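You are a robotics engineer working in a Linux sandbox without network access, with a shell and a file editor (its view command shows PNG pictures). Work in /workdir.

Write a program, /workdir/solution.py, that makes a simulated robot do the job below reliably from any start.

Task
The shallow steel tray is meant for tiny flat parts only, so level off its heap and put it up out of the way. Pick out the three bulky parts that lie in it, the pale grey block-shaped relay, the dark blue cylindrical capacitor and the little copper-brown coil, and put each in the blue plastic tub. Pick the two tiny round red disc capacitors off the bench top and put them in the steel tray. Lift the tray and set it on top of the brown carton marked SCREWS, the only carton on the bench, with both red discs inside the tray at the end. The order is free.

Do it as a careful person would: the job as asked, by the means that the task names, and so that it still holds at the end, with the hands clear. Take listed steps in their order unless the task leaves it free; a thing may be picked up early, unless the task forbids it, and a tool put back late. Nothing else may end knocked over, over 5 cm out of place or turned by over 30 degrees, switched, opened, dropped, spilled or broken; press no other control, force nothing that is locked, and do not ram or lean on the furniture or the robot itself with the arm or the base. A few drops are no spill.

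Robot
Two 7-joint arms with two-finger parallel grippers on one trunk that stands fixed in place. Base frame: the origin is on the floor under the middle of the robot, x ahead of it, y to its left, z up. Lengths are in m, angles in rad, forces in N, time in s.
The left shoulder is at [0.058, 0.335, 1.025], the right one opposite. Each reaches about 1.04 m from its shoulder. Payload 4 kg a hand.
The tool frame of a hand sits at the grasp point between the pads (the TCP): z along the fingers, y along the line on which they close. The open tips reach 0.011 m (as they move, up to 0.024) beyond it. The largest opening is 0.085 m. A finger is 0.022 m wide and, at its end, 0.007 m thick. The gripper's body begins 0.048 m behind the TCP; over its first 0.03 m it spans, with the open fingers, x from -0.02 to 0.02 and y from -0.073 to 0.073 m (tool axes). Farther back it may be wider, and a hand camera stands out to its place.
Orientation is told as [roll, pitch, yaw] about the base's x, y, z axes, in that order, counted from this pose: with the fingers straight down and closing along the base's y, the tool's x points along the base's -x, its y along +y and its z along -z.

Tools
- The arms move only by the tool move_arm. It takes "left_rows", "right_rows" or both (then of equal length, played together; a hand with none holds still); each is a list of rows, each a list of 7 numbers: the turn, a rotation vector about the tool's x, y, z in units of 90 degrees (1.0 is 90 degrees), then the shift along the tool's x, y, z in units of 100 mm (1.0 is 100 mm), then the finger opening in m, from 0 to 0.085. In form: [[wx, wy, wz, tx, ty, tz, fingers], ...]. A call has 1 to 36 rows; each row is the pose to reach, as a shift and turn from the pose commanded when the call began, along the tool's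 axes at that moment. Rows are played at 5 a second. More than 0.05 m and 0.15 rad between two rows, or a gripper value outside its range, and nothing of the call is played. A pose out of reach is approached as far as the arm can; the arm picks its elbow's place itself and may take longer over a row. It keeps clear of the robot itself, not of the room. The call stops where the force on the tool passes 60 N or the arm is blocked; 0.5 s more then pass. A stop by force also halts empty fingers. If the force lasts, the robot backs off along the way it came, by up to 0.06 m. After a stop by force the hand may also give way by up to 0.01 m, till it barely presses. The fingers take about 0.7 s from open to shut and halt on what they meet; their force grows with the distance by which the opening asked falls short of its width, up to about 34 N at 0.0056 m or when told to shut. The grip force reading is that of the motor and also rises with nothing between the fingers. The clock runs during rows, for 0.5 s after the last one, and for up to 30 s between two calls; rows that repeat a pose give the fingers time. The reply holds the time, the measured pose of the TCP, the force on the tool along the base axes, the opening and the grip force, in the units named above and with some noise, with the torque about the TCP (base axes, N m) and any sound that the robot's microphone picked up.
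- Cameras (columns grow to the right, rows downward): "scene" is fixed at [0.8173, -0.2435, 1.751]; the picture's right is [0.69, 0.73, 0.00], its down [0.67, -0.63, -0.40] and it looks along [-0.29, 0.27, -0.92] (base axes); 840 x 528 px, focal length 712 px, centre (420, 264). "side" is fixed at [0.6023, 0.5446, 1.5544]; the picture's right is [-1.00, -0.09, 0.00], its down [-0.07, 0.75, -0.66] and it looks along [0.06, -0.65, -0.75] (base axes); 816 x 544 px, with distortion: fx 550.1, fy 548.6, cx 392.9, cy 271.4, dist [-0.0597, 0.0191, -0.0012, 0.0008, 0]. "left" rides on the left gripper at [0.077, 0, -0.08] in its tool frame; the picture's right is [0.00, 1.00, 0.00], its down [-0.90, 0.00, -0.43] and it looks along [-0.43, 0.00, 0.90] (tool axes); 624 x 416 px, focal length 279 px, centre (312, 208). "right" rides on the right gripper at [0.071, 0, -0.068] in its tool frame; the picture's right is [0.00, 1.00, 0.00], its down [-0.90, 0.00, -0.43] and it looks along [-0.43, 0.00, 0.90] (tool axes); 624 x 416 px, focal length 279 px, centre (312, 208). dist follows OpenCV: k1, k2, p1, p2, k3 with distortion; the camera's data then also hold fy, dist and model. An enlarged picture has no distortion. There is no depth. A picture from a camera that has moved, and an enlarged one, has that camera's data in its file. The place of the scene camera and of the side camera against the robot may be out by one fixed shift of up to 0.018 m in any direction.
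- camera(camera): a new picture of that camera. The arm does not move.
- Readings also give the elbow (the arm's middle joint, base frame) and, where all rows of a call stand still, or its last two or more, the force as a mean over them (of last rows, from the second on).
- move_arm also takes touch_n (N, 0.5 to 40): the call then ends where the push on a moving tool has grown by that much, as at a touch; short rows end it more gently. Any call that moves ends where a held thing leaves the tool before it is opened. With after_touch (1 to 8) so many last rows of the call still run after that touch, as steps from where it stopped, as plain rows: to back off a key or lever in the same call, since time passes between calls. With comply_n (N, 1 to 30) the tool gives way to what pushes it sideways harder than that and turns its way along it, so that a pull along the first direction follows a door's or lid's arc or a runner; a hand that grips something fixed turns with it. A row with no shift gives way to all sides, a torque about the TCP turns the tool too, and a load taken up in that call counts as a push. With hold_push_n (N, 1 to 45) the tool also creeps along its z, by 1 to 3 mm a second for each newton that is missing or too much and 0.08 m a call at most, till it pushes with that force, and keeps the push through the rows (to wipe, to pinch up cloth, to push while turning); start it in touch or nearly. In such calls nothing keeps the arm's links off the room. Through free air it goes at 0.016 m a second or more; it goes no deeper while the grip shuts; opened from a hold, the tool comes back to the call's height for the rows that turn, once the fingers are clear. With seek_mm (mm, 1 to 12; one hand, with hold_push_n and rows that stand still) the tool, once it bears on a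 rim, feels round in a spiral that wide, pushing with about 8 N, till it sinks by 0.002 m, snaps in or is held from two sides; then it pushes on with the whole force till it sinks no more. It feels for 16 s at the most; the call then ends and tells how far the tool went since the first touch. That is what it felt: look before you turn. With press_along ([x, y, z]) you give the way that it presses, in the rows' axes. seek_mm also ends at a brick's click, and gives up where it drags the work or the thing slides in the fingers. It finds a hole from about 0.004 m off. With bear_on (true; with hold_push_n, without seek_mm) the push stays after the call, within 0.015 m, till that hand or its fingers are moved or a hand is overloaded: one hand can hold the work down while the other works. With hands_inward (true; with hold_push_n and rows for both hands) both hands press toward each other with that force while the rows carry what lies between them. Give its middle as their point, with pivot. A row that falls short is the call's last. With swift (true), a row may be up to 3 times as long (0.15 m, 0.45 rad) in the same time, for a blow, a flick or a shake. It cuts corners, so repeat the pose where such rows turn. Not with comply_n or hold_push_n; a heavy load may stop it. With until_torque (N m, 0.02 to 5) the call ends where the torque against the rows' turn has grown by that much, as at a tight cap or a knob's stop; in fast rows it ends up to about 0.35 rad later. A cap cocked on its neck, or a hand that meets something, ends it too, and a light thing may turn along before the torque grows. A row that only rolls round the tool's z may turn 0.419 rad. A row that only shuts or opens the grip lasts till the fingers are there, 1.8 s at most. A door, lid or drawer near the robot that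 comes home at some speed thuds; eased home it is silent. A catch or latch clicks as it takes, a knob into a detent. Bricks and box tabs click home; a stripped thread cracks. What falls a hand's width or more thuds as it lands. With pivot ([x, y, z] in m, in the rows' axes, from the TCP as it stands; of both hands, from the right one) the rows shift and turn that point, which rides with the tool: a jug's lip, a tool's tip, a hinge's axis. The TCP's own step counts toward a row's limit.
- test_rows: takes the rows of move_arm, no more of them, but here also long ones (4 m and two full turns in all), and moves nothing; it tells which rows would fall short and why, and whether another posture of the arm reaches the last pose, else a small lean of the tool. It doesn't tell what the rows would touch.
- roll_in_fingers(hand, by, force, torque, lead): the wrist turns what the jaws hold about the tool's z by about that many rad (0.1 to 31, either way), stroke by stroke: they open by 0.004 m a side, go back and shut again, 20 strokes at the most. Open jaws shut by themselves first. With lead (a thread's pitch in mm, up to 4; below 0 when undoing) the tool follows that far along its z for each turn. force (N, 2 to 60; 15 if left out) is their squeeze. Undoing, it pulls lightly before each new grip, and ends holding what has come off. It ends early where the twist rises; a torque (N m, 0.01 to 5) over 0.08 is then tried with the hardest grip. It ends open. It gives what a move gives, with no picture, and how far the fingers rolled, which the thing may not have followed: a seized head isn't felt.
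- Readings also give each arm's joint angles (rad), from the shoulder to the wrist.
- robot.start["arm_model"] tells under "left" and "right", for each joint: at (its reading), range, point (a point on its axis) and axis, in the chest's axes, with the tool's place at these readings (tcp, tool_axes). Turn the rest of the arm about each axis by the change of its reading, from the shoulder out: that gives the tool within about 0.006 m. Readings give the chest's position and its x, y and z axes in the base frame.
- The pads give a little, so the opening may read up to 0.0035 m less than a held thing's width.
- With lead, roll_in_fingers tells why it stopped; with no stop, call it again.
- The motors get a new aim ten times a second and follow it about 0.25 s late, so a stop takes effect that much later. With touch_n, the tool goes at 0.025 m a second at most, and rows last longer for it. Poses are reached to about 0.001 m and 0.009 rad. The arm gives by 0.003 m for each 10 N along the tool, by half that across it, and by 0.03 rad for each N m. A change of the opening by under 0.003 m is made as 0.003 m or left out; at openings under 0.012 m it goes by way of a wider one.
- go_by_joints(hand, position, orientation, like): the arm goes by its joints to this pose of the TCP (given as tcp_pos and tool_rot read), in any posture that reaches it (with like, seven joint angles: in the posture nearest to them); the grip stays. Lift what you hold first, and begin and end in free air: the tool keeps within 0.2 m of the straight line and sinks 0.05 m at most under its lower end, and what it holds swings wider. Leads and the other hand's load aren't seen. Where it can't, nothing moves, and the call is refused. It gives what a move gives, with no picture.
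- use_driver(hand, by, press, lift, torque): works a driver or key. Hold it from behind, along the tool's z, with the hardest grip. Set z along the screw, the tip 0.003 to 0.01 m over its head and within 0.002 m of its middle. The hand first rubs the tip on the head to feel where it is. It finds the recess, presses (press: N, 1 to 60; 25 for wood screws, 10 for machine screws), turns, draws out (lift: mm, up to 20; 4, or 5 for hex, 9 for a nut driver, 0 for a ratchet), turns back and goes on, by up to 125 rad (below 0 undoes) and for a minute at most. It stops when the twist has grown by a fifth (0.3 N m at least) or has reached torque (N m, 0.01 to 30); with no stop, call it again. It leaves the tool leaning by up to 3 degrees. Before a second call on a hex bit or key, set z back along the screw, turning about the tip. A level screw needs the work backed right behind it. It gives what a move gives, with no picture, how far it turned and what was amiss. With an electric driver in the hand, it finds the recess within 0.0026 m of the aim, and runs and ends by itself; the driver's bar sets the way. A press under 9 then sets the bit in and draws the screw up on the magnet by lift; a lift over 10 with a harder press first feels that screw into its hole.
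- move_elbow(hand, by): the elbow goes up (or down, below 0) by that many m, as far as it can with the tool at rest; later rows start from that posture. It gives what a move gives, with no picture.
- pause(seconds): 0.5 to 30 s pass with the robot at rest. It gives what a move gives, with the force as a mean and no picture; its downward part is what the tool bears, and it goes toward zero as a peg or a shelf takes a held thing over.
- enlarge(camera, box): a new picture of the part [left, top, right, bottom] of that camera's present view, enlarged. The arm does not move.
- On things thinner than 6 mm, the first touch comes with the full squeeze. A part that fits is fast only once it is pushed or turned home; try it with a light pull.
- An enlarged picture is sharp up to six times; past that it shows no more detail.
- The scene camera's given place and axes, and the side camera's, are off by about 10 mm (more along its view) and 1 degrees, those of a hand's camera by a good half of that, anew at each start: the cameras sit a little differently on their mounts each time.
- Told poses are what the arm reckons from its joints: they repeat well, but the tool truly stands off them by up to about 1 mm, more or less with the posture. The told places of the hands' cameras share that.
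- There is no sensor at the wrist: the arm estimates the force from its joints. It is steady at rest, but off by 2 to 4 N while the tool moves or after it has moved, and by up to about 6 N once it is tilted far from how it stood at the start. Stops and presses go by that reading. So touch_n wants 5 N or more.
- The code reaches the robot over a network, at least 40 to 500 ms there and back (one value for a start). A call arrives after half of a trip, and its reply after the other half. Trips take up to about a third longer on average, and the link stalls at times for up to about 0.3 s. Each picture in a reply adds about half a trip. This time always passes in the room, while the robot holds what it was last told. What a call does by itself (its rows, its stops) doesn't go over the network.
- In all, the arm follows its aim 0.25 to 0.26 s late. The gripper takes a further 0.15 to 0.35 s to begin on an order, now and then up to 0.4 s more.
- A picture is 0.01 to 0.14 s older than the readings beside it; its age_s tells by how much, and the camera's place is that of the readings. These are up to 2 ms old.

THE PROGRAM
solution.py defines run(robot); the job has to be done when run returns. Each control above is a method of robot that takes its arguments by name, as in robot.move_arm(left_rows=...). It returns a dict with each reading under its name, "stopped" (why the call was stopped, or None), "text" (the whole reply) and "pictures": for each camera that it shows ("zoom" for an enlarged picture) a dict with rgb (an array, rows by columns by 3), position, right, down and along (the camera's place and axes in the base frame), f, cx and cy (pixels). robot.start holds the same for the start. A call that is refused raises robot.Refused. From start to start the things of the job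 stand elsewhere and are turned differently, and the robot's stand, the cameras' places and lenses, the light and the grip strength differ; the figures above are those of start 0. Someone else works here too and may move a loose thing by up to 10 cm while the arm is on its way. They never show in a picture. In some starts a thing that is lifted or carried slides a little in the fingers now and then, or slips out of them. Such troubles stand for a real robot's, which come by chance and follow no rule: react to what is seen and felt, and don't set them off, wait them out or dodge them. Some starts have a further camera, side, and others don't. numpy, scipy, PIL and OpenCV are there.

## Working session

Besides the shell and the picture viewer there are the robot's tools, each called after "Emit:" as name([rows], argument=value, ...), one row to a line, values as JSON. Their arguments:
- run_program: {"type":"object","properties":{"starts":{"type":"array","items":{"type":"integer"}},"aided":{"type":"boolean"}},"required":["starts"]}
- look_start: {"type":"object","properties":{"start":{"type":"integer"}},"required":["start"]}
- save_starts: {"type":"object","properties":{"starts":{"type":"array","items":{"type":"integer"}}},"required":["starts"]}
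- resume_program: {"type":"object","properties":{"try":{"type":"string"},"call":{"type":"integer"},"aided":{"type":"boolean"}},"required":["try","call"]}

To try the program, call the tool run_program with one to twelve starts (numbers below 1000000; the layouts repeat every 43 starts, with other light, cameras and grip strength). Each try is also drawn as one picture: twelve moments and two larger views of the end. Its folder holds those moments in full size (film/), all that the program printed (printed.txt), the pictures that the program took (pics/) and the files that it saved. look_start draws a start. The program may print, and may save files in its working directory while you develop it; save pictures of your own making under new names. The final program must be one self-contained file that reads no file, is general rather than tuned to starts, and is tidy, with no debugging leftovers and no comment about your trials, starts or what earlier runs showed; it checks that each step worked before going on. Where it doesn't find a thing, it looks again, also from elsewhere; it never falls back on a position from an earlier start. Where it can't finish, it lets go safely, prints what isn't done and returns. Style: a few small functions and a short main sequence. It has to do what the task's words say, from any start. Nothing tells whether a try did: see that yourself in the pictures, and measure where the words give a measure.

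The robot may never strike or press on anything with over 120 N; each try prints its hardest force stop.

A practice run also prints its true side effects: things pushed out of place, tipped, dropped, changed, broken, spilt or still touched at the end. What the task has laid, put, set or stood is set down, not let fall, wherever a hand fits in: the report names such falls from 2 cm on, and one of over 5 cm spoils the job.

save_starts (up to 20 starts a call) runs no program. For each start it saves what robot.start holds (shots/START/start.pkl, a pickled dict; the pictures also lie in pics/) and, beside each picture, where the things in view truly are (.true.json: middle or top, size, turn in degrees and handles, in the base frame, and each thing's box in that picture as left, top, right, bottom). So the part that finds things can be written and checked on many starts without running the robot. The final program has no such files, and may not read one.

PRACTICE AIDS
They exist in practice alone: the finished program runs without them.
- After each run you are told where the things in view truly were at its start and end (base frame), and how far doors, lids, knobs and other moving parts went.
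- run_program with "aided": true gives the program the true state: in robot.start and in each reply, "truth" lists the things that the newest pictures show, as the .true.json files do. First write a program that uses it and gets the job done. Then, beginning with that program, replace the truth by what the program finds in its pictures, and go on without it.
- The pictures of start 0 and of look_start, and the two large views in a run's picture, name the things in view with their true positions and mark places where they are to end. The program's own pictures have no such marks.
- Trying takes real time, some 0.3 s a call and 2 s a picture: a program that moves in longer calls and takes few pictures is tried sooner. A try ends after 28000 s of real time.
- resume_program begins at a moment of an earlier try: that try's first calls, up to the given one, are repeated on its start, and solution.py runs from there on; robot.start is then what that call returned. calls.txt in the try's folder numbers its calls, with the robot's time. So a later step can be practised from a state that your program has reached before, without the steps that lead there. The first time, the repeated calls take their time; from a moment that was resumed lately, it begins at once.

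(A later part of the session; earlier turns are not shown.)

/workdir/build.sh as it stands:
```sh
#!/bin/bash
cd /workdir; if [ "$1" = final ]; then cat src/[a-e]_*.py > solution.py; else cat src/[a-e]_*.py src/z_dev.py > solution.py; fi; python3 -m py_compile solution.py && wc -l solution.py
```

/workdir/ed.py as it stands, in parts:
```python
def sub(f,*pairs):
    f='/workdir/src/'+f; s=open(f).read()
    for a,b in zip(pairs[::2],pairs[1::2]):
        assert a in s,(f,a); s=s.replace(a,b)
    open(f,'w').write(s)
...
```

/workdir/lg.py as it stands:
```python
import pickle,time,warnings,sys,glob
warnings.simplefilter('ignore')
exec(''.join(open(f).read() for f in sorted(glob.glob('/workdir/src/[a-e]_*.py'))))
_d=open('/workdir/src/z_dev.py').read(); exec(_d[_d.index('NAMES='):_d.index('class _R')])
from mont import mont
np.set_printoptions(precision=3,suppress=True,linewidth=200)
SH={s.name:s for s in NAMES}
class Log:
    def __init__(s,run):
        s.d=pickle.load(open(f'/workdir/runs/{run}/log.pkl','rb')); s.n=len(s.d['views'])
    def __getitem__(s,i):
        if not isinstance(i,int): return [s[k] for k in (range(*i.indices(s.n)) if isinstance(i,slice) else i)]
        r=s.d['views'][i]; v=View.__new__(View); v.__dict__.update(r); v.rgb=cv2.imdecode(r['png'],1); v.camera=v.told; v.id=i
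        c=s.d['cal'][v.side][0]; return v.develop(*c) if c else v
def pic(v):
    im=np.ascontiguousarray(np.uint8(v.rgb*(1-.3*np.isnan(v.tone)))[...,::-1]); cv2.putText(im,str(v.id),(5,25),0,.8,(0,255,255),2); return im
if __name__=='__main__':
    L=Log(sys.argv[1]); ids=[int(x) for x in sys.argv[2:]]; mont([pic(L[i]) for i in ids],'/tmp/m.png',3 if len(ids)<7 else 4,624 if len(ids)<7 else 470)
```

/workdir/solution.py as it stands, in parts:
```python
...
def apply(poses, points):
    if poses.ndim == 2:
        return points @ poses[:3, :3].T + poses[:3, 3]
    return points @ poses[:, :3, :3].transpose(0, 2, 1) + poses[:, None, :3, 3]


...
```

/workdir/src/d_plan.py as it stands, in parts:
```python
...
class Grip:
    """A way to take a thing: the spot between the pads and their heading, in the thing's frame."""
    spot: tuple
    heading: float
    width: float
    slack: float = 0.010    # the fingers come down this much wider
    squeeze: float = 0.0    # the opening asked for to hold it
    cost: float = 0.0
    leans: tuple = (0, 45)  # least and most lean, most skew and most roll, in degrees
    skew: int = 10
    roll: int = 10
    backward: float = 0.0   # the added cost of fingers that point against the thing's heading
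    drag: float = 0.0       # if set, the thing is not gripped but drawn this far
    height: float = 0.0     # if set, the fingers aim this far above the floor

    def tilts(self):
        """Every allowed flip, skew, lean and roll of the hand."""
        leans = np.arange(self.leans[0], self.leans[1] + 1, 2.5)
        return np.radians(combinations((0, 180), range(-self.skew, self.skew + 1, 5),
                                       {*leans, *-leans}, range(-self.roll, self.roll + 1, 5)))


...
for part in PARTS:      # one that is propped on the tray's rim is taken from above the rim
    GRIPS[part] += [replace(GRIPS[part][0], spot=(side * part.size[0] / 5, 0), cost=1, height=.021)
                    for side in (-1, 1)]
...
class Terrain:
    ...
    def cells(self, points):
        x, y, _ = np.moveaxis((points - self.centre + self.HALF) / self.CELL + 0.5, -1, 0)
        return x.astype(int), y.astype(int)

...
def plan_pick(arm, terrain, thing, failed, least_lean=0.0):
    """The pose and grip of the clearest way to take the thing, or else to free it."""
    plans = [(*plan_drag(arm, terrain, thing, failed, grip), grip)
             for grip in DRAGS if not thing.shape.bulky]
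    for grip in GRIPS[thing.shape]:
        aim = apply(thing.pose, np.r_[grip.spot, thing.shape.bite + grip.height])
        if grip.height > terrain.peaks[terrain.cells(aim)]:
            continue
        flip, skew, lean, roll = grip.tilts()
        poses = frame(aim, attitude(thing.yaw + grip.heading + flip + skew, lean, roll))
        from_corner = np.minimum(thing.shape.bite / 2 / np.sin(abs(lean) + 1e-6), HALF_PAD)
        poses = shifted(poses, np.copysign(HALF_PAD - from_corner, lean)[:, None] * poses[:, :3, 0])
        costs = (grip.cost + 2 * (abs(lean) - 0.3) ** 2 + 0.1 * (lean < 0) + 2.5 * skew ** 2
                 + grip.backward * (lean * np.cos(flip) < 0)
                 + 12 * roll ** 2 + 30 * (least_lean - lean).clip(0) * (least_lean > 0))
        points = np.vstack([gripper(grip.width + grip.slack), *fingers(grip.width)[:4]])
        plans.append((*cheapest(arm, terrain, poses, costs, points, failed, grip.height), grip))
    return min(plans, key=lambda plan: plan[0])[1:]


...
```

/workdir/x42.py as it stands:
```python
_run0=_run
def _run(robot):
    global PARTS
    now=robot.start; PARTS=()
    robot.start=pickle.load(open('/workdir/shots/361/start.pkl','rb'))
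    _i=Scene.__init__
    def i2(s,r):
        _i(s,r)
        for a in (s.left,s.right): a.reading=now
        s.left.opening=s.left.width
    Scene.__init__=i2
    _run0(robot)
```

```bash
cd /workdir && grep -E "^ +v(19|23)\+3 r0.11" runs/054_start46/dev.txt | cut -c1-90; python3 - <<'EOF'
from ed import sub,cut
sub('d_plan.py','the fingers aim this far above the floor','the fingers aim this far above the bench','height=.021','height=.025',
'''        aim = apply(thing.pose, np.r_[grip.spot, thing.shape.bite + grip.height])
        if grip.height > terrain.peaks[terrain.cells(aim)]:''','''        height = max(arm.bench + grip.height - thing.foot[2], 0)
        aim = apply(thing.pose, np.r_[grip.spot, thing.shape.bite + height])
        if height > terrain.peaks[terrain.cells(aim)]:''','failed, grip.height), grip))','failed, height), grip))')
EOF
sed 's/361/1001/' x42.py > x49.py; cat >> x49.py <<'EOF'
    print(' '*2500)
EOF
ls shots/1001; cat src/[a-e]_*.py src/z_dev.py x49.py > solution.py; python3 -m py_compile solution.py; python3 - <<'EOF'
import numpy as np
from lg import *
# a disc's foot is exactly the bench, so height must come out as zero
print(max(0.76012+0.0-np.r_[0.1,0.2,0.76012][2],0))
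EOF
```

```text
    v19+3 r0.11    tray 1.15 @(0.683 -0.007 0.762 175) err(2.0 -1.0 -0)
    v23+3 r0.11    tray 1.03 @(0.650 0.040 0.762 31) err(2.0 -0.5 0)
pics
start.pkl
0.0
```

Emit:
resume_program(try="037_start1001", call=189, aided=true)

```text
start 1001: the program ran to its end; ended at 869 s after 303 calls; force stops 0; side effects: none; picture: runs/055_start1001/film.png
truly, at the start (base frame, m): relay middle [0.72, -0.01, 0.775], turned 180.0 degrees; blue parts tub middle [0.797, -0.188, 0.78], turned 133.0 degrees; capacitor middle [0.642, -0.006, 0.771], turned -90.0 degrees; choke coil middle [0.684, -0.012, 0.77], turned 180.0 degrees; disc capacitor middle [0.671, 0.087, 0.762], turned -21.0 degrees; parts tray middle [0.68, -0.01, 0.77], turned 175.0 degrees; disc capacitor middle [0.802, 0.368, 0.762], turned -145.0 degrees; spares box middle [0.601, -0.189, 0.805], turned -173.0 degrees; far socket switch middle [0.523, 0.345, 0.798], turned to -10.0 degrees (shut -10.0, open 10.0); black plug adapter middle [0.514, 0.401, 0.812], turned -120.0 degrees; iron rest middle [0.565, 0.12, 0.782], turned -92.0 degrees; heat sink middle [0.574, 0.284, 0.775], turned -130.0 degrees; middle socket switch middle [0.546, 0.383, 0.798], turned to -10.0 degrees (shut -10.0, open 10.0); orange iron plug middle [0.54, 0.434, 0.808], turned -120.0 degrees; extension board middle [0.529, 0.392, 0.778], turned -120.0 degrees; near socket switch middle [0.567, 0.419, 0.798], turned to -10.0 degrees (shut -10.0, open 10.0)
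truly, at the end (base frame, m): relay middle [0.822, -0.205, 0.775], turned -155.0 degrees; blue parts tub middle [0.798, -0.187, 0.78], turned 132.0 degrees; capacitor middle [0.798, -0.183, 0.771], turned 159.0 degrees; choke coil middle [0.775, -0.162, 0.77], turned 143.0 degrees; disc capacitor middle [0.612, -0.189, 0.857], turned 2.0 degrees; parts tray middle [0.603, -0.19, 0.86], turned -162.0 degrees; disc capacitor middle [0.599, -0.192, 0.856], turned -177.0 degrees; spares box middle [0.601, -0.189, 0.805], turned -173.0 degrees; black plug adapter middle [0.514, 0.401, 0.812], turned -120.0 degrees; orange iron plug middle [0.54, 0.434, 0.808], turned -120.0 degrees; near socket switch middle [0.567, 0.419, 0.798], turned to -10.0 degrees (shut -10.0, open 10.0); middle socket switch middle [0.546, 0.383, 0.798], turned to -10.0 degrees (shut -10.0, open 10.0); far socket switch middle [0.523, 0.345, 0.798], turned to -10.0 degrees (shut -10.0, open 10.0); extension board middle [0.529, 0.392, 0.778], turned -120.0 degrees; soldering iron middle [0.571, 0.349, 0.773], turned -123.0 degrees; silver capacitor middle [0.629, 0.388, 0.767], turned -150.0 degrees
truly, parts that move: far socket switch turns from -10 (shut) to 10 (open) degrees: -10 at the start, -10 to -10 on the way, -10 at the end; middle socket switch turns from -10 (shut) to 10 (open) degrees: -10 at the start, -10 to -10 on the way, -10 at the end; near socket switch turns from -10 (shut) to 10 (open) degrees: -10 at the start, -10 to -10 on the way, -10 at the end; sprung battery contact slides from 0 (shut) to 4 (open) mm: -0 at the start, -0 to -0 on the way, -0 at the end; black test button slides from 0 (shut) to 1 (open) mm: -0 at the start, -0 to -0 on the way, -0 at the end; tester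 switch turns from -10 (shut) to 10 (open) degrees: -10 at the start, -10 to -10 on the way, -10 at the end; mains switch turns from -10 (shut) to 10 (open) degrees: 10 at the start, 10 to 10 on the way, 10 at the end; red slider slides from 0 (shut) to 12 (open) mm: -0 at the start, -0 to -0 on the way, -0 at the end
```

```bash
cd /workdir && for d in runs/055_*; do echo == $d; grep -E "plan_pick|touch_down|set_fingers 0.0(04|06|12|08|24)0|pick |deliver|LOST|MOVED|count|Error|lead_head" $d/dev.txt | sed 's/ cpu.*//; s/ F\[.*//' | cut -c1-120; head -c 200 $d/printed.txt; done
```

```text
== runs/055_start1001
[70 465s] lead_heading disc 1.35 @(0.649 0.103 0.760 20) err(1.2 -0.8 -1)
[70 465s] plan_pick disc cost 1.53 (0.651 0.096 0.784) h100 l-0 r0 w0.0000+0.0000 spot (0, 0)
[75 479s] touch_down 4.4 mm
[77 483s] pick disc FAILED
[85 496s] lead_heading disc 1.30 @(0.654 0.078 0.760 18) err(2.0 -1.1 -3)
[85 496s] plan_pick disc cost 0.10 (0.658 0.080 0.787) h18 l30 r-0 w0.0090+0.0065 spot (0.007, 0)
[91 509s] touch_down 0.6 mm
[94 514s] pick disc HELD 0.0073
[98 525s] touch_down 1.9 mm
[109 539s] count disc in tray: 1
[157 616s] count disc in tray: 1
[205 694s] count disc in tray: 1
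[205 694s] deliver disc False ========
[212 709s] plan_pick tray cost 4.48 (0.685 0.035 0.789) h-6 l17 r-0 w0.0030+0.0140 spot (0, -0.043)
[218 721s] touch_down 2.1 mm
[221 727s] pick tray HELD 0.0029
[225 738s] touch_down -0.4 mm
[236 751s] count tray in carton: 1
[236 751s] deliver tray True ========
[242 759s] count disc in tray: 1
[278 821s] count disc in tray: 1
[302 864s] count disc in tray: 1
[302 864s] deliver disc False ========
Not done: both discs in the tray
                                                                                                                                                                       
```

```bash
cd /workdir && ./build.sh final && cp solution.py final_v3.py && awk 'length>104' solution.py; python3 -m pyflakes solution.py 2>/dev/null; diff final_v2.py final_v3.py
```

```text
1063 solution.py
CAPACITOR = Shape("capacitor", (.030, .014, .014), .007, (-.10, -.60, -.3), (.08, .2, .5), .8, 1.6, .006)
58a59
> PARTS = (RELAY, COIL, CAPACITOR)
551c552
<         """Rest the shut fingers on a disc and draw it along the tool's x; not if they meet more."""
---
>         """Rest the shut fingers on a thing and draw it along the tool's x; not if they meet more."""
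554c555
<             self.go(pressed, shifted(pressed, distance * pose[:3, 0]), step=0.004)
---
>             self.go(pressed, shifted(pressed, distance * pose[:3, 0] * (1, 1, 0)), step=0.004)
652a654
>     height: float = 0.0     # if set, the fingers aim this far above the bench
663,667c665,670
<     RELAY: [Grip((0, 0), 0, .020), Grip((0, 0), ENDWISE, .028, cost=.2)],
<     COIL: [Grip((0, 0), 0, .0115), Grip((0, 0), 0, .0115, .005, cost=.2),
<            Grip((0, 0), ENDWISE, .018, .018, cost=1.5)],
<     CAPACITOR: [Grip((0, 0), 0, .0145), Grip((0, 0), 0, .0145, .005, cost=.2),
<                 Grip((0, 0), ENDWISE, .033, .018, cost=1.5)],
---
>     # The fingers never shut far enough on a part to take the tray's wall instead.
>     RELAY: [Grip((0, 0), 0, .020, .010, .012), Grip((0, 0), ENDWISE, .028, .010, .012, .2)],
>     COIL: [Grip((0, 0), 0, .0115, .010, .004), Grip((0, 0), 0, .0115, .005, .004, .2),
>            Grip((0, 0), ENDWISE, .018, .018, .008, 1.5)],
>     CAPACITOR: [Grip((0, 0), 0, .0145, .010, .006), Grip((0, 0), 0, .0145, .005, .006, .2),
>                 Grip((0, 0), ENDWISE, .033, .018, .024, 1.5)],
681c684,687
< DRAGS = {DISC: [Grip((0, 0), 0, 0, 0, cost=1.5, drag=distance) for distance in (-.025, .025)]}
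---
> for part in PARTS:      # one that is propped on the tray's rim is taken from above the rim
>     GRIPS[part] += [replace(GRIPS[part][0], spot=(side * part.size[0] / 5, 0), cost=1, height=.025)
>                     for side in (-1, 1)]
> DRAGS = [Grip((0, 0), 0, 0, 0, cost=1.5, drag=distance) for distance in (-.025, .025)]
708c714
<     """How crowded the space above a spot is, in layers that are thinnest near the floor."""
---
>     """The space round a spot: its crowding in layers, the room on its floor and the heights seen."""
715c721,722
<             top = relief(views, plane(target.foot, self.HALF, self.CELL)) + target.foot[2]
---
>             top = relief(views, plane(target.foot, self.HALF, self.CELL))
>             self.peaks, top = cv2.dilate(top, np.ones((9, 9))), top + target.foot[2]
722a730
>         self.room = distance_to(top > centre[2] + 0.002, self.CELL)
732a741,744
>     def cells(self, points):
>         x, y, _ = np.moveaxis((points - self.centre + self.HALF) / self.CELL + 0.5, -1, 0)
>         return x.astype(int), y.astype(int)
> 
734,738c746,749
<         x, y, z = np.moveaxis(points - self.centre, -1, 0)
<         index = np.array([np.sqrt(abs(z) / self.HEIGHT) * self.LAYERS,
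<                           (x + self.HALF) / self.CELL + 0.5, (y + self.HALF) / self.CELL + 0.5])
<         cells = np.ravel_multi_index(index.astype(int), self.crowding.shape, mode="clip")
<         return self.crowding.take(cells).max(-1, initial=0)
---
>         layers = np.sqrt(abs(points[..., 2] - self.centre[2]) / self.HEIGHT) * self.LAYERS
>         index = np.ravel_multi_index((layers.astype(int), *self.cells(points)),
>                                      self.crowding.shape, mode="clip")
>         return self.crowding.take(index).max(-1, initial=0)
741,742c752,753
< def cheapest(arm, terrain, poses, costs, points, failed):
<     """Slide the poses down to the floor; the cost and pose of the best that is in reach and new."""
---
> def cheapest(arm, terrain, poses, costs, points, failed, height=0.0):
>     """Slide the poses down to that height; the cost and pose of the best that is in reach and new."""
745c756
<     poses = backed(poses, (lowest - terrain.centre[2]) / poses[:, 2, 2])
---
>     poses = backed(poses, (lowest - terrain.centre[2] - height) / poses[:, 2, 2])
763c774,776
<     poses = frame(thing.foot, attitude(np.radians(range(0, 360, 5))))
---
>     heading, lean = np.radians(combinations(range(0, 360, 5), (-10, 0, 10)))
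>     height = thing.shape.size[2] - 0.004
>     poses = frame(thing.foot + height * UP, attitude(heading, lean))
766c779,781
<     return cheapest(arm, terrain, poses, np.full(len(poses), grip.cost), points, failed)
---
>     room = terrain.room[terrain.cells(thing.foot + grip.drag * poses[:, :3, 0])].clip(0, 0.04)
>     costs = grip.cost + 10 * lean ** 2 + 60 * (room.max() - room)
>     return cheapest(arm, terrain, poses, costs, points, failed, height)
772c787
<              for grip in DRAGS.get(thing.shape, [])]
---
>              for grip in DRAGS if not thing.shape.bulky]
773a789,792
>         height = max(arm.bench + grip.height - thing.foot[2], 0)
>         aim = apply(thing.pose, np.r_[grip.spot, thing.shape.bite + height])
>         if height > terrain.peaks[terrain.cells(aim)]:
>             continue
775,776c794
<         poses = frame(apply(thing.pose, np.r_[grip.spot, thing.shape.bite]),
<                       attitude(thing.yaw + grip.heading + flip + skew, lean, roll))
---
>         poses = frame(aim, attitude(thing.yaw + grip.heading + flip + skew, lean, roll))
783c801
<         plans.append((*cheapest(arm, terrain, poses, costs, points, failed), grip))
---
>         plans.append((*cheapest(arm, terrain, poses, costs, points, failed, height), grip))
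817d834
< PARTS = (RELAY, COIL, CAPACITOR)
873a891,894
>         if thing.shape in PARTS and self.known[TRAY].covers(thing.foot, 0.005):
>             return True     # even a poor match, as of a part that stands on end
>         if thing.score < thing.shape.least_score:
>             return False
876c897
<         if thing.shape.bulky or any(box.covers(thing.foot) for box in self.fixtures(CARTON)):
---
>         if thing.shape.bulky or self.known[TUB].covers(thing.foot):
885,886c906,907
<             found = matches(views, shape, point, min(0.2 / shape.zoom - 0.03, 0.13), allowed, [])
<             for thing in itertools.islice(found, 3):
---
>             radius = min(0.2 / shape.zoom - 0.03, 0.13)
>             for thing in itertools.islice(matches(views, shape, point, radius, allowed, [], 0.8), 3):
951a973
>     trusted = failed and thing.shape in PARTS   # a tilted part looks moved from every new side
956c978
<     elif seen := confirm(arm, thing):
---
>     elif seen := confirm(arm, thing) or (trusted and thing):
1016c1038
<     for shape in PARTS:
---
>     for shape in PARTS * 2:     # a part that is stuck may come free once the others are out
1018,1019c1040,1041
<         if deliver(scene, shape, TUB):
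<             todo.remove(f"{shape.name} in the tub")
---
>         if (step := f"{shape.name} in the tub") in todo and deliver(scene, shape, TUB):
>             todo.remove(step)
```

Emit:
run_program(starts=[1024,1025,1026,1027,1028,1029,1030,1031,1032,1033,1034,1035])

```text
start 1024: the program ran to its end; ended at 388 s after 233 calls; force stops 0; side effects: none; picture: runs/056_start1024/film.png
truly, at the start (base frame, m): relay middle [0.77, -0.06, 0.775], turned 180.0 degrees; blue parts tub middle [0.861, -0.232, 0.78], turned 61.0 degrees; capacitor middle [0.692, -0.056, 0.771], turned -90.0 degrees; choke coil middle [0.734, -0.062, 0.77], turned 180.0 degrees; disc capacitor middle [0.769, 0.031, 0.762], turned 15.0 degrees; parts tray middle [0.73, -0.06, 0.77], turned 175.0 degrees; disc capacitor middle [0.822, 0.069, 0.762], turned -171.0 degrees; spares box middle [0.663, -0.287, 0.805], turned 117.0 degrees; far socket switch middle [0.573, 0.295, 0.798], turned to -10.0 degrees (shut -10.0, open 10.0); iron rest middle [0.615, 0.07, 0.782], turned -92.0 degrees; black plug adapter middle [0.564, 0.351, 0.812], turned -120.0 degrees; heat sink middle [0.624, 0.234, 0.775], turned -130.0 degrees; middle socket switch middle [0.595, 0.333, 0.798], turned to -10.0 degrees (shut -10.0, open 10.0); mains switch middle [0.528, -0.334, 0.637], turned to 10.0 degrees (shut -10.0, open 10.0); extension board middle [0.579, 0.342, 0.778], turned -120.0 degrees; orange iron plug middle [0.59, 0.384, 0.808], turned -120.0 degrees
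truly, at the end (base frame, m): relay middle [0.85, -0.252, 0.775], turned 152.0 degrees; blue parts tub middle [0.86, -0.23, 0.78], turned 62.0 degrees; capacitor middle [0.87, -0.213, 0.771], turned 119.0 degrees; choke coil middle [0.889, -0.202, 0.77], turned -169.0 degrees; disc capacitor middle [0.64, -0.292, 0.856], turned -15.0 degrees; parts tray middle [0.665, -0.287, 0.86], turned -174.0 degrees; disc capacitor middle [0.662, -0.286, 0.856], turned 156.0 degrees; spares box middle [0.663, -0.287, 0.805], turned 117.0 degrees; black plug adapter middle [0.564, 0.351, 0.812], turned -120.0 degrees; orange iron plug middle [0.59, 0.384, 0.808], turned -120.0 degrees; near socket switch middle [0.617, 0.369, 0.798], turned to -10.0 degrees (shut -10.0, open 10.0); middle socket switch middle [0.595, 0.333, 0.798], turned to -10.0 degrees (shut -10.0, open 10.0); extension board middle [0.579, 0.342, 0.778], turned -120.0 degrees; far socket switch middle [0.573, 0.295, 0.798], turned to -10.0 degrees (shut -10.0, open 10.0); soldering iron middle [0.621, 0.299, 0.773], turned -123.0 degrees; insulated spade terminal middle [0.679, 0.361, 0.763], turned -110.0 degrees
truly, parts that move: far socket switch turns from -10 (shut) to 10 (open) degrees: -10 at the start, -10 to -10 on the way, -10 at the end; middle socket switch turns from -10 (shut) to 10 (open) degrees: -10 at the start, -10 to -10 on the way, -10 at the end; mains switch turns from -10 (shut) to 10 (open) degrees: 10 at the start, 10 to 10 on the way, 10 at the end; near socket switch turns from -10 (shut) to 10 (open) degrees: -10 at the start, -10 to -10 on the way, -10 at the end; sprung battery contact slides from 0 (shut) to 4 (open) mm: -0 at the start, -0 to -0 on the way, -0 at the end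; tester switch turns from -10 (shut) to 10 (open) degrees: -10 at the start, -10 to -10 on the way, -10 at the end; black test button slides from 0 (shut) to 1 (open) mm: -0 at the start, -0 to -0 on the way, -0 at the end; red slider slides from 0 (shut) to 12 (open) mm: -0 at the start, -0 to -0 on the way, -0 at the end
All done.

start 1025: the program ran to its end; ended at 411 s after 232 calls; force stops 0; side effects: none; picture: runs/056_start1025/film.png
truly, at the start (base frame, m): relay middle [0.77, -0.01, 0.775], turned -180.0 degrees; blue parts tub middle [0.84, -0.187, 0.78], turned -109.0 degrees; capacitor middle [0.692, -0.006, 0.771], turned -90.0 degrees; choke coil middle [0.734, -0.012, 0.77], turned -180.0 degrees; disc capacitor middle [0.845, 0.106, 0.762], turned -33.0 degrees; parts tray middle [0.73, -0.01, 0.77], turned 175.0 degrees; disc capacitor middle [0.832, 0.294, 0.762], turned 117.0 degrees; spares box middle [0.662, -0.296, 0.805], turned 101.0 degrees; iron rest middle [0.615, 0.12, 0.782], turned -92.0 degrees; far socket switch middle [0.573, 0.345, 0.798], turned to -10.0 degrees (shut -10.0, open 10.0); black plug adapter middle [0.564, 0.401, 0.812], turned -120.0 degrees; heat sink middle [0.624, 0.284, 0.775], turned -130.0 degrees; middle socket switch middle [0.595, 0.383, 0.798], turned to -10.0 degrees (shut -10.0, open 10.0); mains switch middle [0.528, -0.284, 0.637], turned to 10.0 degrees (shut -10.0, open 10.0); extension board middle [0.578, 0.393, 0.778], turned -120.0 degrees; orange iron plug middle [0.59, 0.434, 0.808], turned -120.0 degrees
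truly, at the end (base frame, m): relay middle [0.839, -0.207, 0.775], turned 161.0 degrees; blue parts tub middle [0.84, -0.182, 0.78], turned -109.0 degrees; capacitor middle [0.853, -0.172, 0.771], turned -141.0 degrees; choke coil middle [0.854, -0.151, 0.77], turned -163.0 degrees; disc capacitor middle [0.641, -0.297, 0.856], turned -23.0 degrees; parts tray middle [0.666, -0.297, 0.86], turned -179.0 degrees; disc capacitor middle [0.663, -0.294, 0.856], turned 156.0 degrees; spares box middle [0.662, -0.296, 0.805], turned 101.0 degrees; black plug adapter middle [0.564, 0.401, 0.812], turned -120.0 degrees; orange iron plug middle [0.59, 0.434, 0.808], turned -120.0 degrees; middle socket switch middle [0.595, 0.383, 0.798], turned to -10.0 degrees (shut -10.0, open 10.0); far socket switch middle [0.573, 0.345, 0.798], turned to -10.0 degrees (shut -10.0, open 10.0); near socket switch middle [0.616, 0.419, 0.798], turned to -10.0 degrees (shut -10.0, open 10.0); extension board middle [0.578, 0.393, 0.778], turned -120.0 degrees; soldering iron middle [0.621, 0.35, 0.773], turned -123.0 degrees; silver capacitor middle [0.679, 0.389, 0.767], turned -150.0 degrees
truly, parts that move: far socket switch turns from -10 (shut) to 10 (open) degrees: -10 at the start, -10 to -10 on the way, -10 at the end; middle socket switch turns from -10 (shut) to 10 (open) degrees: -10 at the start, -10 to -10 on the way, -10 at the end; mains switch turns from -10 (shut) to 10 (open) degrees: 10 at the start, 10 to 10 on the way, 10 at the end; near socket switch turns from -10 (shut) to 10 (open) degrees: -10 at the start, -10 to -10 on the way, -10 at the end; sprung battery contact slides from 0 (shut) to 4 (open) mm: -0 at the start, -0 to -0 on the way, -0 at the end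; tester switch turns from -10 (shut) to 10 (open) degrees: -10 at the start, -10 to -10 on the way, -10 at the end; black test button slides from 0 (shut) to 1 (open) mm: -0 at the start, -0 to -0 on the way, -0 at the end; red slider slides from 0 (shut) to 12 (open) mm: -0 at the start, -0 to -0 on the way, -0 at the end
All done.

start 1026: the program ran to its end; ended at 399 s after 233 calls; force stops 0; side effects: none; picture: runs/056_start1026/film.png
truly, at the start (base frame, m): relay middle [0.72, -0.06, 0.775], turned 180.0 degrees; blue parts tub middle [0.585, -0.213, 0.78], turned -116.0 degrees; capacitor middle [0.642, -0.056, 0.771], turned -90.0 degrees; choke coil middle [0.684, -0.062, 0.77], turned 180.0 degrees; disc capacitor middle [0.824, 0.278, 0.762], turned 80.0 degrees; parts tray middle [0.68, -0.06, 0.77], turned 175.0 degrees; disc capacitor middle [0.749, 0.201, 0.762], turned 176.0 degrees; spares box middle [0.813, -0.261, 0.805], turned -106.0 degrees; far socket switch middle [0.523, 0.295, 0.798], turned to -10.0 degrees (shut -10.0, open 10.0); black plug adapter middle [0.514, 0.351, 0.812], turned -120.0 degrees; middle socket switch middle [0.545, 0.333, 0.798], turned to -10.0 degrees (shut -10.0, open 10.0); heat sink middle [0.574, 0.234, 0.775], turned -130.0 degrees; orange iron plug middle [0.54, 0.384, 0.808], turned -120.0 degrees; extension board middle [0.529, 0.342, 0.778], turned -120.0 degrees; near socket switch middle [0.567, 0.369, 0.798], turned to -10.0 degrees (shut -10.0, open 10.0); soldering iron middle [0.571, 0.299, 0.773], turned -123.0 degrees
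truly, at the end (base frame, m): relay middle [0.601, -0.194, 0.775], turned 174.0 degrees; blue parts tub middle [0.585, -0.213, 0.78], turned -116.0 degrees; capacitor middle [0.583, -0.217, 0.771], turned -105.0 degrees; choke coil middle [0.567, -0.245, 0.77], turned -135.0 degrees; disc capacitor middle [0.791, -0.265, 0.856], turned -22.0 degrees; parts tray middle [0.815, -0.262, 0.86], turned -176.0 degrees; disc capacitor middle [0.813, -0.259, 0.856], turned 147.0 degrees; spares box middle [0.813, -0.261, 0.805], turned -106.0 degrees; orange iron plug middle [0.54, 0.384, 0.808], turned -120.0 degrees; black plug adapter middle [0.514, 0.351, 0.812], turned -120.0 degrees; near socket switch middle [0.567, 0.369, 0.798], turned to -10.0 degrees (shut -10.0, open 10.0); middle socket switch middle [0.545, 0.333, 0.798], turned to -10.0 degrees (shut -10.0, open 10.0); extension board middle [0.529, 0.342, 0.778], turned -120.0 degrees; far socket switch middle [0.523, 0.295, 0.798], turned to -10.0 degrees (shut -10.0, open 10.0); soldering iron middle [0.571, 0.299, 0.773], turned -123.0 degrees; insulated spade terminal middle [0.629, 0.361, 0.763], turned -110.0 degrees
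truly, parts that move: far socket switch turns from -10 (shut) to 10 (open) degrees: -10 at the start, -10 to -10 on the way, -10 at the end; middle socket switch turns from -10 (shut) to 10 (open) degrees: -10 at the start, -10 to -10 on the way, -10 at the end; near socket switch turns from -10 (shut) to 10 (open) degrees: -10 at the start, -10 to -10 on the way, -10 at the end; sprung battery contact slides from 0 (shut) to 4 (open) mm: -0 at the start, -0 to -0 on the way, -0 at the end; black test button slides from 0 (shut) to 1 (open) mm: -0 at the start, -0 to -0 on the way, -0 at the end; tester switch turns from -10 (shut) to 10 (open) degrees: -10 at the start, -10 to -10 on the way, -10 at the end; mains switch turns from -10 (shut) to 10 (open) degrees: 10 at the start, 10 to 10 on the way, 10 at the end; red slider slides from 0 (shut) to 12 (open) mm: -0 at the start, -0 to -0 on the way, -0 at the end
All done.

start 1027: the program ran to its end; ended at 557 s after 308 calls; force stops 0; side effects: none; picture: runs/056_start1027/film.png
truly, at the start (base frame, m): relay middle [0.72, 0.04, 0.775], turned -180.0 degrees; blue parts tub middle [0.787, -0.156, 0.78], turned 29.0 degrees; capacitor middle [0.642, 0.044, 0.771], turned -90.0 degrees; choke coil middle [0.684, 0.038, 0.77], turned -180.0 degrees; disc capacitor middle [0.646, 0.117, 0.762], turned -25.0 degrees; parts tray middle [0.68, 0.04, 0.77], turned 175.0 degrees; disc capacitor middle [0.794, 0.353, 0.762], turned -15.0 degrees; spares box middle [0.595, -0.239, 0.805], turned 8.0 degrees; iron rest middle [0.565, 0.17, 0.782], turned -92.0 degrees; far socket switch middle [0.523, 0.395, 0.798], turned to -10.0 degrees (shut -10.0, open 10.0); black plug adapter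 middle [0.514, 0.451, 0.812], turned -120.0 degrees; heat sink middle [0.574, 0.334, 0.775], turned -130.0 degrees; middle socket switch middle [0.545, 0.433, 0.798], turned to -10.0 degrees (shut -10.0, open 10.0); extension board middle [0.528, 0.443, 0.778], turned -120.0 degrees; orange iron plug middle [0.54, 0.484, 0.808], turned -120.0 degrees; AV line tester middle [0.68, 0.2, 0.777], turned -176.0 degrees
truly, at the end (base frame, m): relay middle [0.772, -0.171, 0.775], turned 129.0 degrees; blue parts tub middle [0.788, -0.156, 0.78], turned 29.0 degrees; capacitor middle [0.8, -0.139, 0.771], turned -82.0 degrees; choke coil middle [0.824, -0.134, 0.77], turned -151.0 degrees; disc capacitor middle [0.569, -0.24, 0.856], turned -2.0 degrees; parts tray middle [0.596, -0.238, 0.86], turned -172.0 degrees; disc capacitor middle [0.606, -0.24, 0.856], turned -18.0 degrees; spares box middle [0.595, -0.239, 0.805], turned 8.0 degrees; black plug adapter middle [0.514, 0.451, 0.812], turned -120.0 degrees; orange iron plug middle [0.54, 0.484, 0.808], turned -120.0 degrees; middle socket switch middle [0.545, 0.433, 0.798], turned to -10.0 degrees (shut -10.0, open 10.0); far socket switch middle [0.523, 0.395, 0.798], turned to -10.0 degrees (shut -10.0, open 10.0); near socket switch middle [0.566, 0.469, 0.798], turned to -10.0 degrees (shut -10.0, open 10.0); extension board middle [0.528, 0.443, 0.778], turned -120.0 degrees; soldering iron middle [0.571, 0.4, 0.773], turned -123.0 degrees; silver capacitor middle [0.629, 0.439, 0.767], turned -150.0 degrees
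truly, parts that move: far socket switch turns from -10 (shut) to 10 (open) degrees: -10 at the start, -10 to -10 on the way, -10 at the end; middle socket switch turns from -10 (shut) to 10 (open) degrees: -10 at the start, -10 to -10 on the way, -10 at the end; near socket switch turns from -10 (shut) to 10 (open) degrees: -10 at the start, -10 to -10 on the way, -10 at the end; sprung battery contact slides from 0 (shut) to 4 (open) mm: -0 at the start, -0 to -0 on the way, -0 at the end; mains switch turns from -10 (shut) to 10 (open) degrees: 10 at the start, 10 to 10 on the way, 10 at the end; tester switch turns from -10 (shut) to 10 (open) degrees: -10 at the start, -10 to -10 on the way, -10 at the end; black test button slides from 0 (shut) to 1 (open) mm: -0 at the start, -0 to -0 on the way, -0 at the end; red slider slides from 0 (shut) to 12 (open) mm: -0 at the start, -0 to -0 on the way, -0 at the end
All done.

start 1028: the program ran to its end; ended at 453 s after 264 calls; force stops 0; side effects: none; picture: runs/056_start1028/film.png
truly, at the start (base frame, m): relay middle [0.72, 0.04, 0.775], turned -180.0 degrees; blue parts tub middle [0.58, -0.107, 0.78], turned -50.0 degrees; capacitor middle [0.642, 0.044, 0.771], turned -90.0 degrees; choke coil middle [0.684, 0.038, 0.77], turned -180.0 degrees; disc capacitor middle [0.771, 0.293, 0.762], turned 158.0 degrees; parts tray middle [0.68, 0.04, 0.77], turned 175.0 degrees; disc capacitor middle [0.787, 0.159, 0.762], turned -91.0 degrees; spares box middle [0.824, -0.149, 0.805], turned -7.0 degrees; far socket switch middle [0.523, 0.395, 0.798], turned to -10.0 degrees (shut -10.0, open 10.0); iron rest middle [0.565, 0.17, 0.782], turned -92.0 degrees; heat sink middle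 [0.574, 0.334, 0.775], turned -130.0 degrees; black plug adapter middle [0.514, 0.451, 0.812], turned -120.0 degrees; middle socket switch middle [0.545, 0.433, 0.798], turned to -10.0 degrees (shut -10.0, open 10.0); AV line tester middle [0.68, 0.2, 0.777], turned -176.0 degrees; extension board middle [0.528, 0.443, 0.778], turned -120.0 degrees; tester switch middle [0.715, 0.212, 0.795], turned to -10.0 degrees (shut -10.0, open 10.0)
truly, at the end (base frame, m): relay middle [0.604, -0.121, 0.775], turned -164.0 degrees; blue parts tub middle [0.582, -0.107, 0.78], turned -50.0 degrees; capacitor middle [0.577, -0.101, 0.771], turned 129.0 degrees; choke coil middle [0.555, -0.072, 0.77], turned -60.0 degrees; disc capacitor middle [0.795, -0.157, 0.856], turned 174.0 degrees; parts tray middle [0.828, -0.15, 0.86], turned -167.0 degrees; disc capacitor middle [0.835, -0.151, 0.856], turned -8.0 degrees; spares box middle [0.824, -0.149, 0.805], turned -7.0 degrees; black plug adapter middle [0.514, 0.451, 0.812], turned -120.0 degrees; orange iron plug middle [0.54, 0.484, 0.808], turned -120.0 degrees; middle socket switch middle [0.545, 0.433, 0.798], turned to -10.0 degrees (shut -10.0, open 10.0); far socket switch middle [0.523, 0.395, 0.798], turned to -10.0 degrees (shut -10.0, open 10.0); near socket switch middle [0.566, 0.469, 0.798], turned to -10.0 degrees (shut -10.0, open 10.0); extension board middle [0.528, 0.443, 0.778], turned -120.0 degrees; soldering iron middle [0.571, 0.4, 0.773], turned -123.0 degrees; silver capacitor middle [0.629, 0.439, 0.767], turned -150.0 degrees
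truly, parts that move: far socket switch turns from -10 (shut) to 10 (open) degrees: -10 at the start, -10 to -10 on the way, -10 at the end; middle socket switch turns from -10 (shut) to 10 (open) degrees: -10 at the start, -10 to -10 on the way, -10 at the end; tester switch turns from -10 (shut) to 10 (open) degrees: -10 at the start, -10 to -10 on the way, -10 at the end; near socket switch turns from -10 (shut) to 10 (open) degrees: -10 at the start, -10 to -10 on the way, -10 at the end; sprung battery contact slides from 0 (shut) to 4 (open) mm: -0 at the start, -0 to -0 on the way, -0 at the end; mains switch turns from -10 (shut) to 10 (open) degrees: 10 at the start, 10 to 10 on the way, 10 at the end; black test button slides from 0 (shut) to 1 (open) mm: -0 at the start, -0 to -0 on the way, -0 at the end; red slider slides from 0 (shut) to 12 (open) mm: -0 at the start, -0 to -0 on the way, -0 at the end
All done.

start 1029: the program ran to its end; ended at 477 s after 233 calls; force stops 0; side effects: none; picture: runs/056_start1029/film.png
truly, at the start (base frame, m): relay middle [0.72, -0.01, 0.775], turned -180.0 degrees; blue parts tub middle [0.6, -0.125, 0.78], turned -180.0 degrees; capacitor middle [0.642, -0.006, 0.771], turned -90.0 degrees; choke coil middle [0.684, -0.012, 0.77], turned -180.0 degrees; disc capacitor middle [0.763, 0.374, 0.762], turned 180.0 degrees; parts tray middle [0.68, -0.01, 0.77], turned 175.0 degrees; disc capacitor middle [0.787, 0.279, 0.762], turned -89.0 degrees; spares box middle [0.805, -0.268, 0.805], turned -102.0 degrees; far socket switch middle [0.523, 0.345, 0.798], turned to -10.0 degrees (shut -10.0, open 10.0); iron rest middle [0.565, 0.12, 0.782], turned -92.0 degrees; black plug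 adapter middle [0.514, 0.401, 0.812], turned -120.0 degrees; heat sink middle [0.574, 0.284, 0.775], turned -130.0 degrees; middle socket switch middle [0.545, 0.383, 0.798], turned to -10.0 degrees (shut -10.0, open 10.0); orange iron plug middle [0.54, 0.434, 0.808], turned -120.0 degrees; extension board middle [0.528, 0.393, 0.778], turned -120.0 degrees; near socket switch middle [0.566, 0.419, 0.798], turned to -10.0 degrees (shut -10.0, open 10.0)
truly, at the end (base frame, m): relay middle [0.627, -0.125, 0.775], turned -120.0 degrees; blue parts tub middle [0.602, -0.125, 0.78], turned 180.0 degrees; capacitor middle [0.594, -0.127, 0.771], turned 155.0 degrees; choke coil middle [0.563, -0.123, 0.77], turned -180.0 degrees; disc capacitor middle [0.772, -0.268, 0.856], turned 165.0 degrees; parts tray middle [0.806, -0.266, 0.86], turned -172.0 degrees; disc capacitor middle [0.81, -0.266, 0.856], turned -16.0 degrees; spares box middle [0.805, -0.268, 0.805], turned -102.0 degrees; black plug adapter middle [0.514, 0.401, 0.812], turned -120.0 degrees; orange iron plug middle [0.54, 0.434, 0.808], turned -120.0 degrees; near socket switch middle [0.566, 0.419, 0.798], turned to -10.0 degrees (shut -10.0, open 10.0); middle socket switch middle [0.545, 0.383, 0.798], turned to -10.0 degrees (shut -10.0, open 10.0); far socket switch middle [0.523, 0.345, 0.798], turned to -10.0 degrees (shut -10.0, open 10.0); extension board middle [0.528, 0.393, 0.778], turned -120.0 degrees; soldering iron middle [0.571, 0.35, 0.773], turned -123.0 degrees; silver capacitor middle [0.629, 0.389, 0.767], turned -150.0 degrees
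truly, parts that move: far socket switch turns from -10 (shut) to 10 (open) degrees: -10 at the start, -10 to -10 on the way, -10 at the end; middle socket switch turns from -10 (shut) to 10 (open) degrees: -10 at the start, -10 to -10 on the way, -10 at the end; near socket switch turns from -10 (shut) to 10 (open) degrees: -10 at the start, -10 to -10 on the way, -10 at the end; sprung battery contact slides from 0 (shut) to 4 (open) mm: -0 at the start, -0 to -0 on the way, -0 at the end; black test button slides from 0 (shut) to 1 (open) mm: -0 at the start, -0 to -0 on the way, -0 at the end; tester switch turns from -10 (shut) to 10 (open) degrees: -10 at the start, -10 to -10 on the way, -10 at the end; mains switch turns from -10 (shut) to 10 (open) degrees: 10 at the start, 10 to 10 on the way, 10 at the end; red slider slides from 0 (shut) to 12 (open) mm: -0 at the start, -0 to -0 on the way, -0 at the end
All done.

start 1030: the program ran to its end; ended at 433 s after 234 calls; force stops 0; side effects: none; picture: runs/056_start1030/film.png
truly, at the start (base frame, m): relay middle [0.77, 0.04, 0.775], turned 180.0 degrees; blue parts tub middle [0.614, -0.187, 0.78], turned -68.0 degrees; capacitor middle [0.692, 0.044, 0.771], turned -90.0 degrees; choke coil middle [0.734, 0.038, 0.77], turned 180.0 degrees; disc capacitor middle [0.877, 0.306, 0.762], turned 99.0 degrees; parts tray middle [0.73, 0.04, 0.77], turned 175.0 degrees; disc capacitor middle [0.842, 0.439, 0.762], turned -58.0 degrees; spares box middle [0.802, -0.238, 0.805], turned 113.0 degrees; iron rest middle [0.615, 0.17, 0.782], turned -92.0 degrees; far socket switch middle [0.573, 0.395, 0.798], turned to -10.0 degrees (shut -10.0, open 10.0); black plug adapter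 middle [0.564, 0.451, 0.812], turned -120.0 degrees; heat sink middle [0.624, 0.334, 0.775], turned -130.0 degrees; middle socket switch middle [0.596, 0.433, 0.798], turned to -10.0 degrees (shut -10.0, open 10.0)
truly, at the end (base frame, m): relay middle [0.631, -0.207, 0.775], turned -168.0 degrees; blue parts tub middle [0.615, -0.188, 0.78], turned -68.0 degrees; capacitor middle [0.607, -0.177, 0.771], turned 112.0 degrees; choke coil middle [0.599, -0.14, 0.77], turned -89.0 degrees; disc capacitor middle [0.807, -0.235, 0.856], turned 150.0 degrees; parts tray middle [0.806, -0.236, 0.86], turned -177.0 degrees; disc capacitor middle [0.779, -0.239, 0.856], turned -18.0 degrees; spares box middle [0.802, -0.238, 0.805], turned 113.0 degrees; black plug adapter middle [0.564, 0.451, 0.812], turned -120.0 degrees; orange iron plug middle [0.59, 0.484, 0.808], turned -120.0 degrees; far socket switch middle [0.573, 0.395, 0.798], turned to -10.0 degrees (shut -10.0, open 10.0); middle socket switch middle [0.596, 0.433, 0.798], turned to -10.0 degrees (shut -10.0, open 10.0); near socket switch middle [0.617, 0.469, 0.798], turned to -10.0 degrees (shut -10.0, open 10.0); extension board middle [0.579, 0.442, 0.778], turned -120.0 degrees; soldering iron middle [0.621, 0.399, 0.773], turned -123.0 degrees; heat sink middle [0.624, 0.334, 0.775], turned -130.0 degrees
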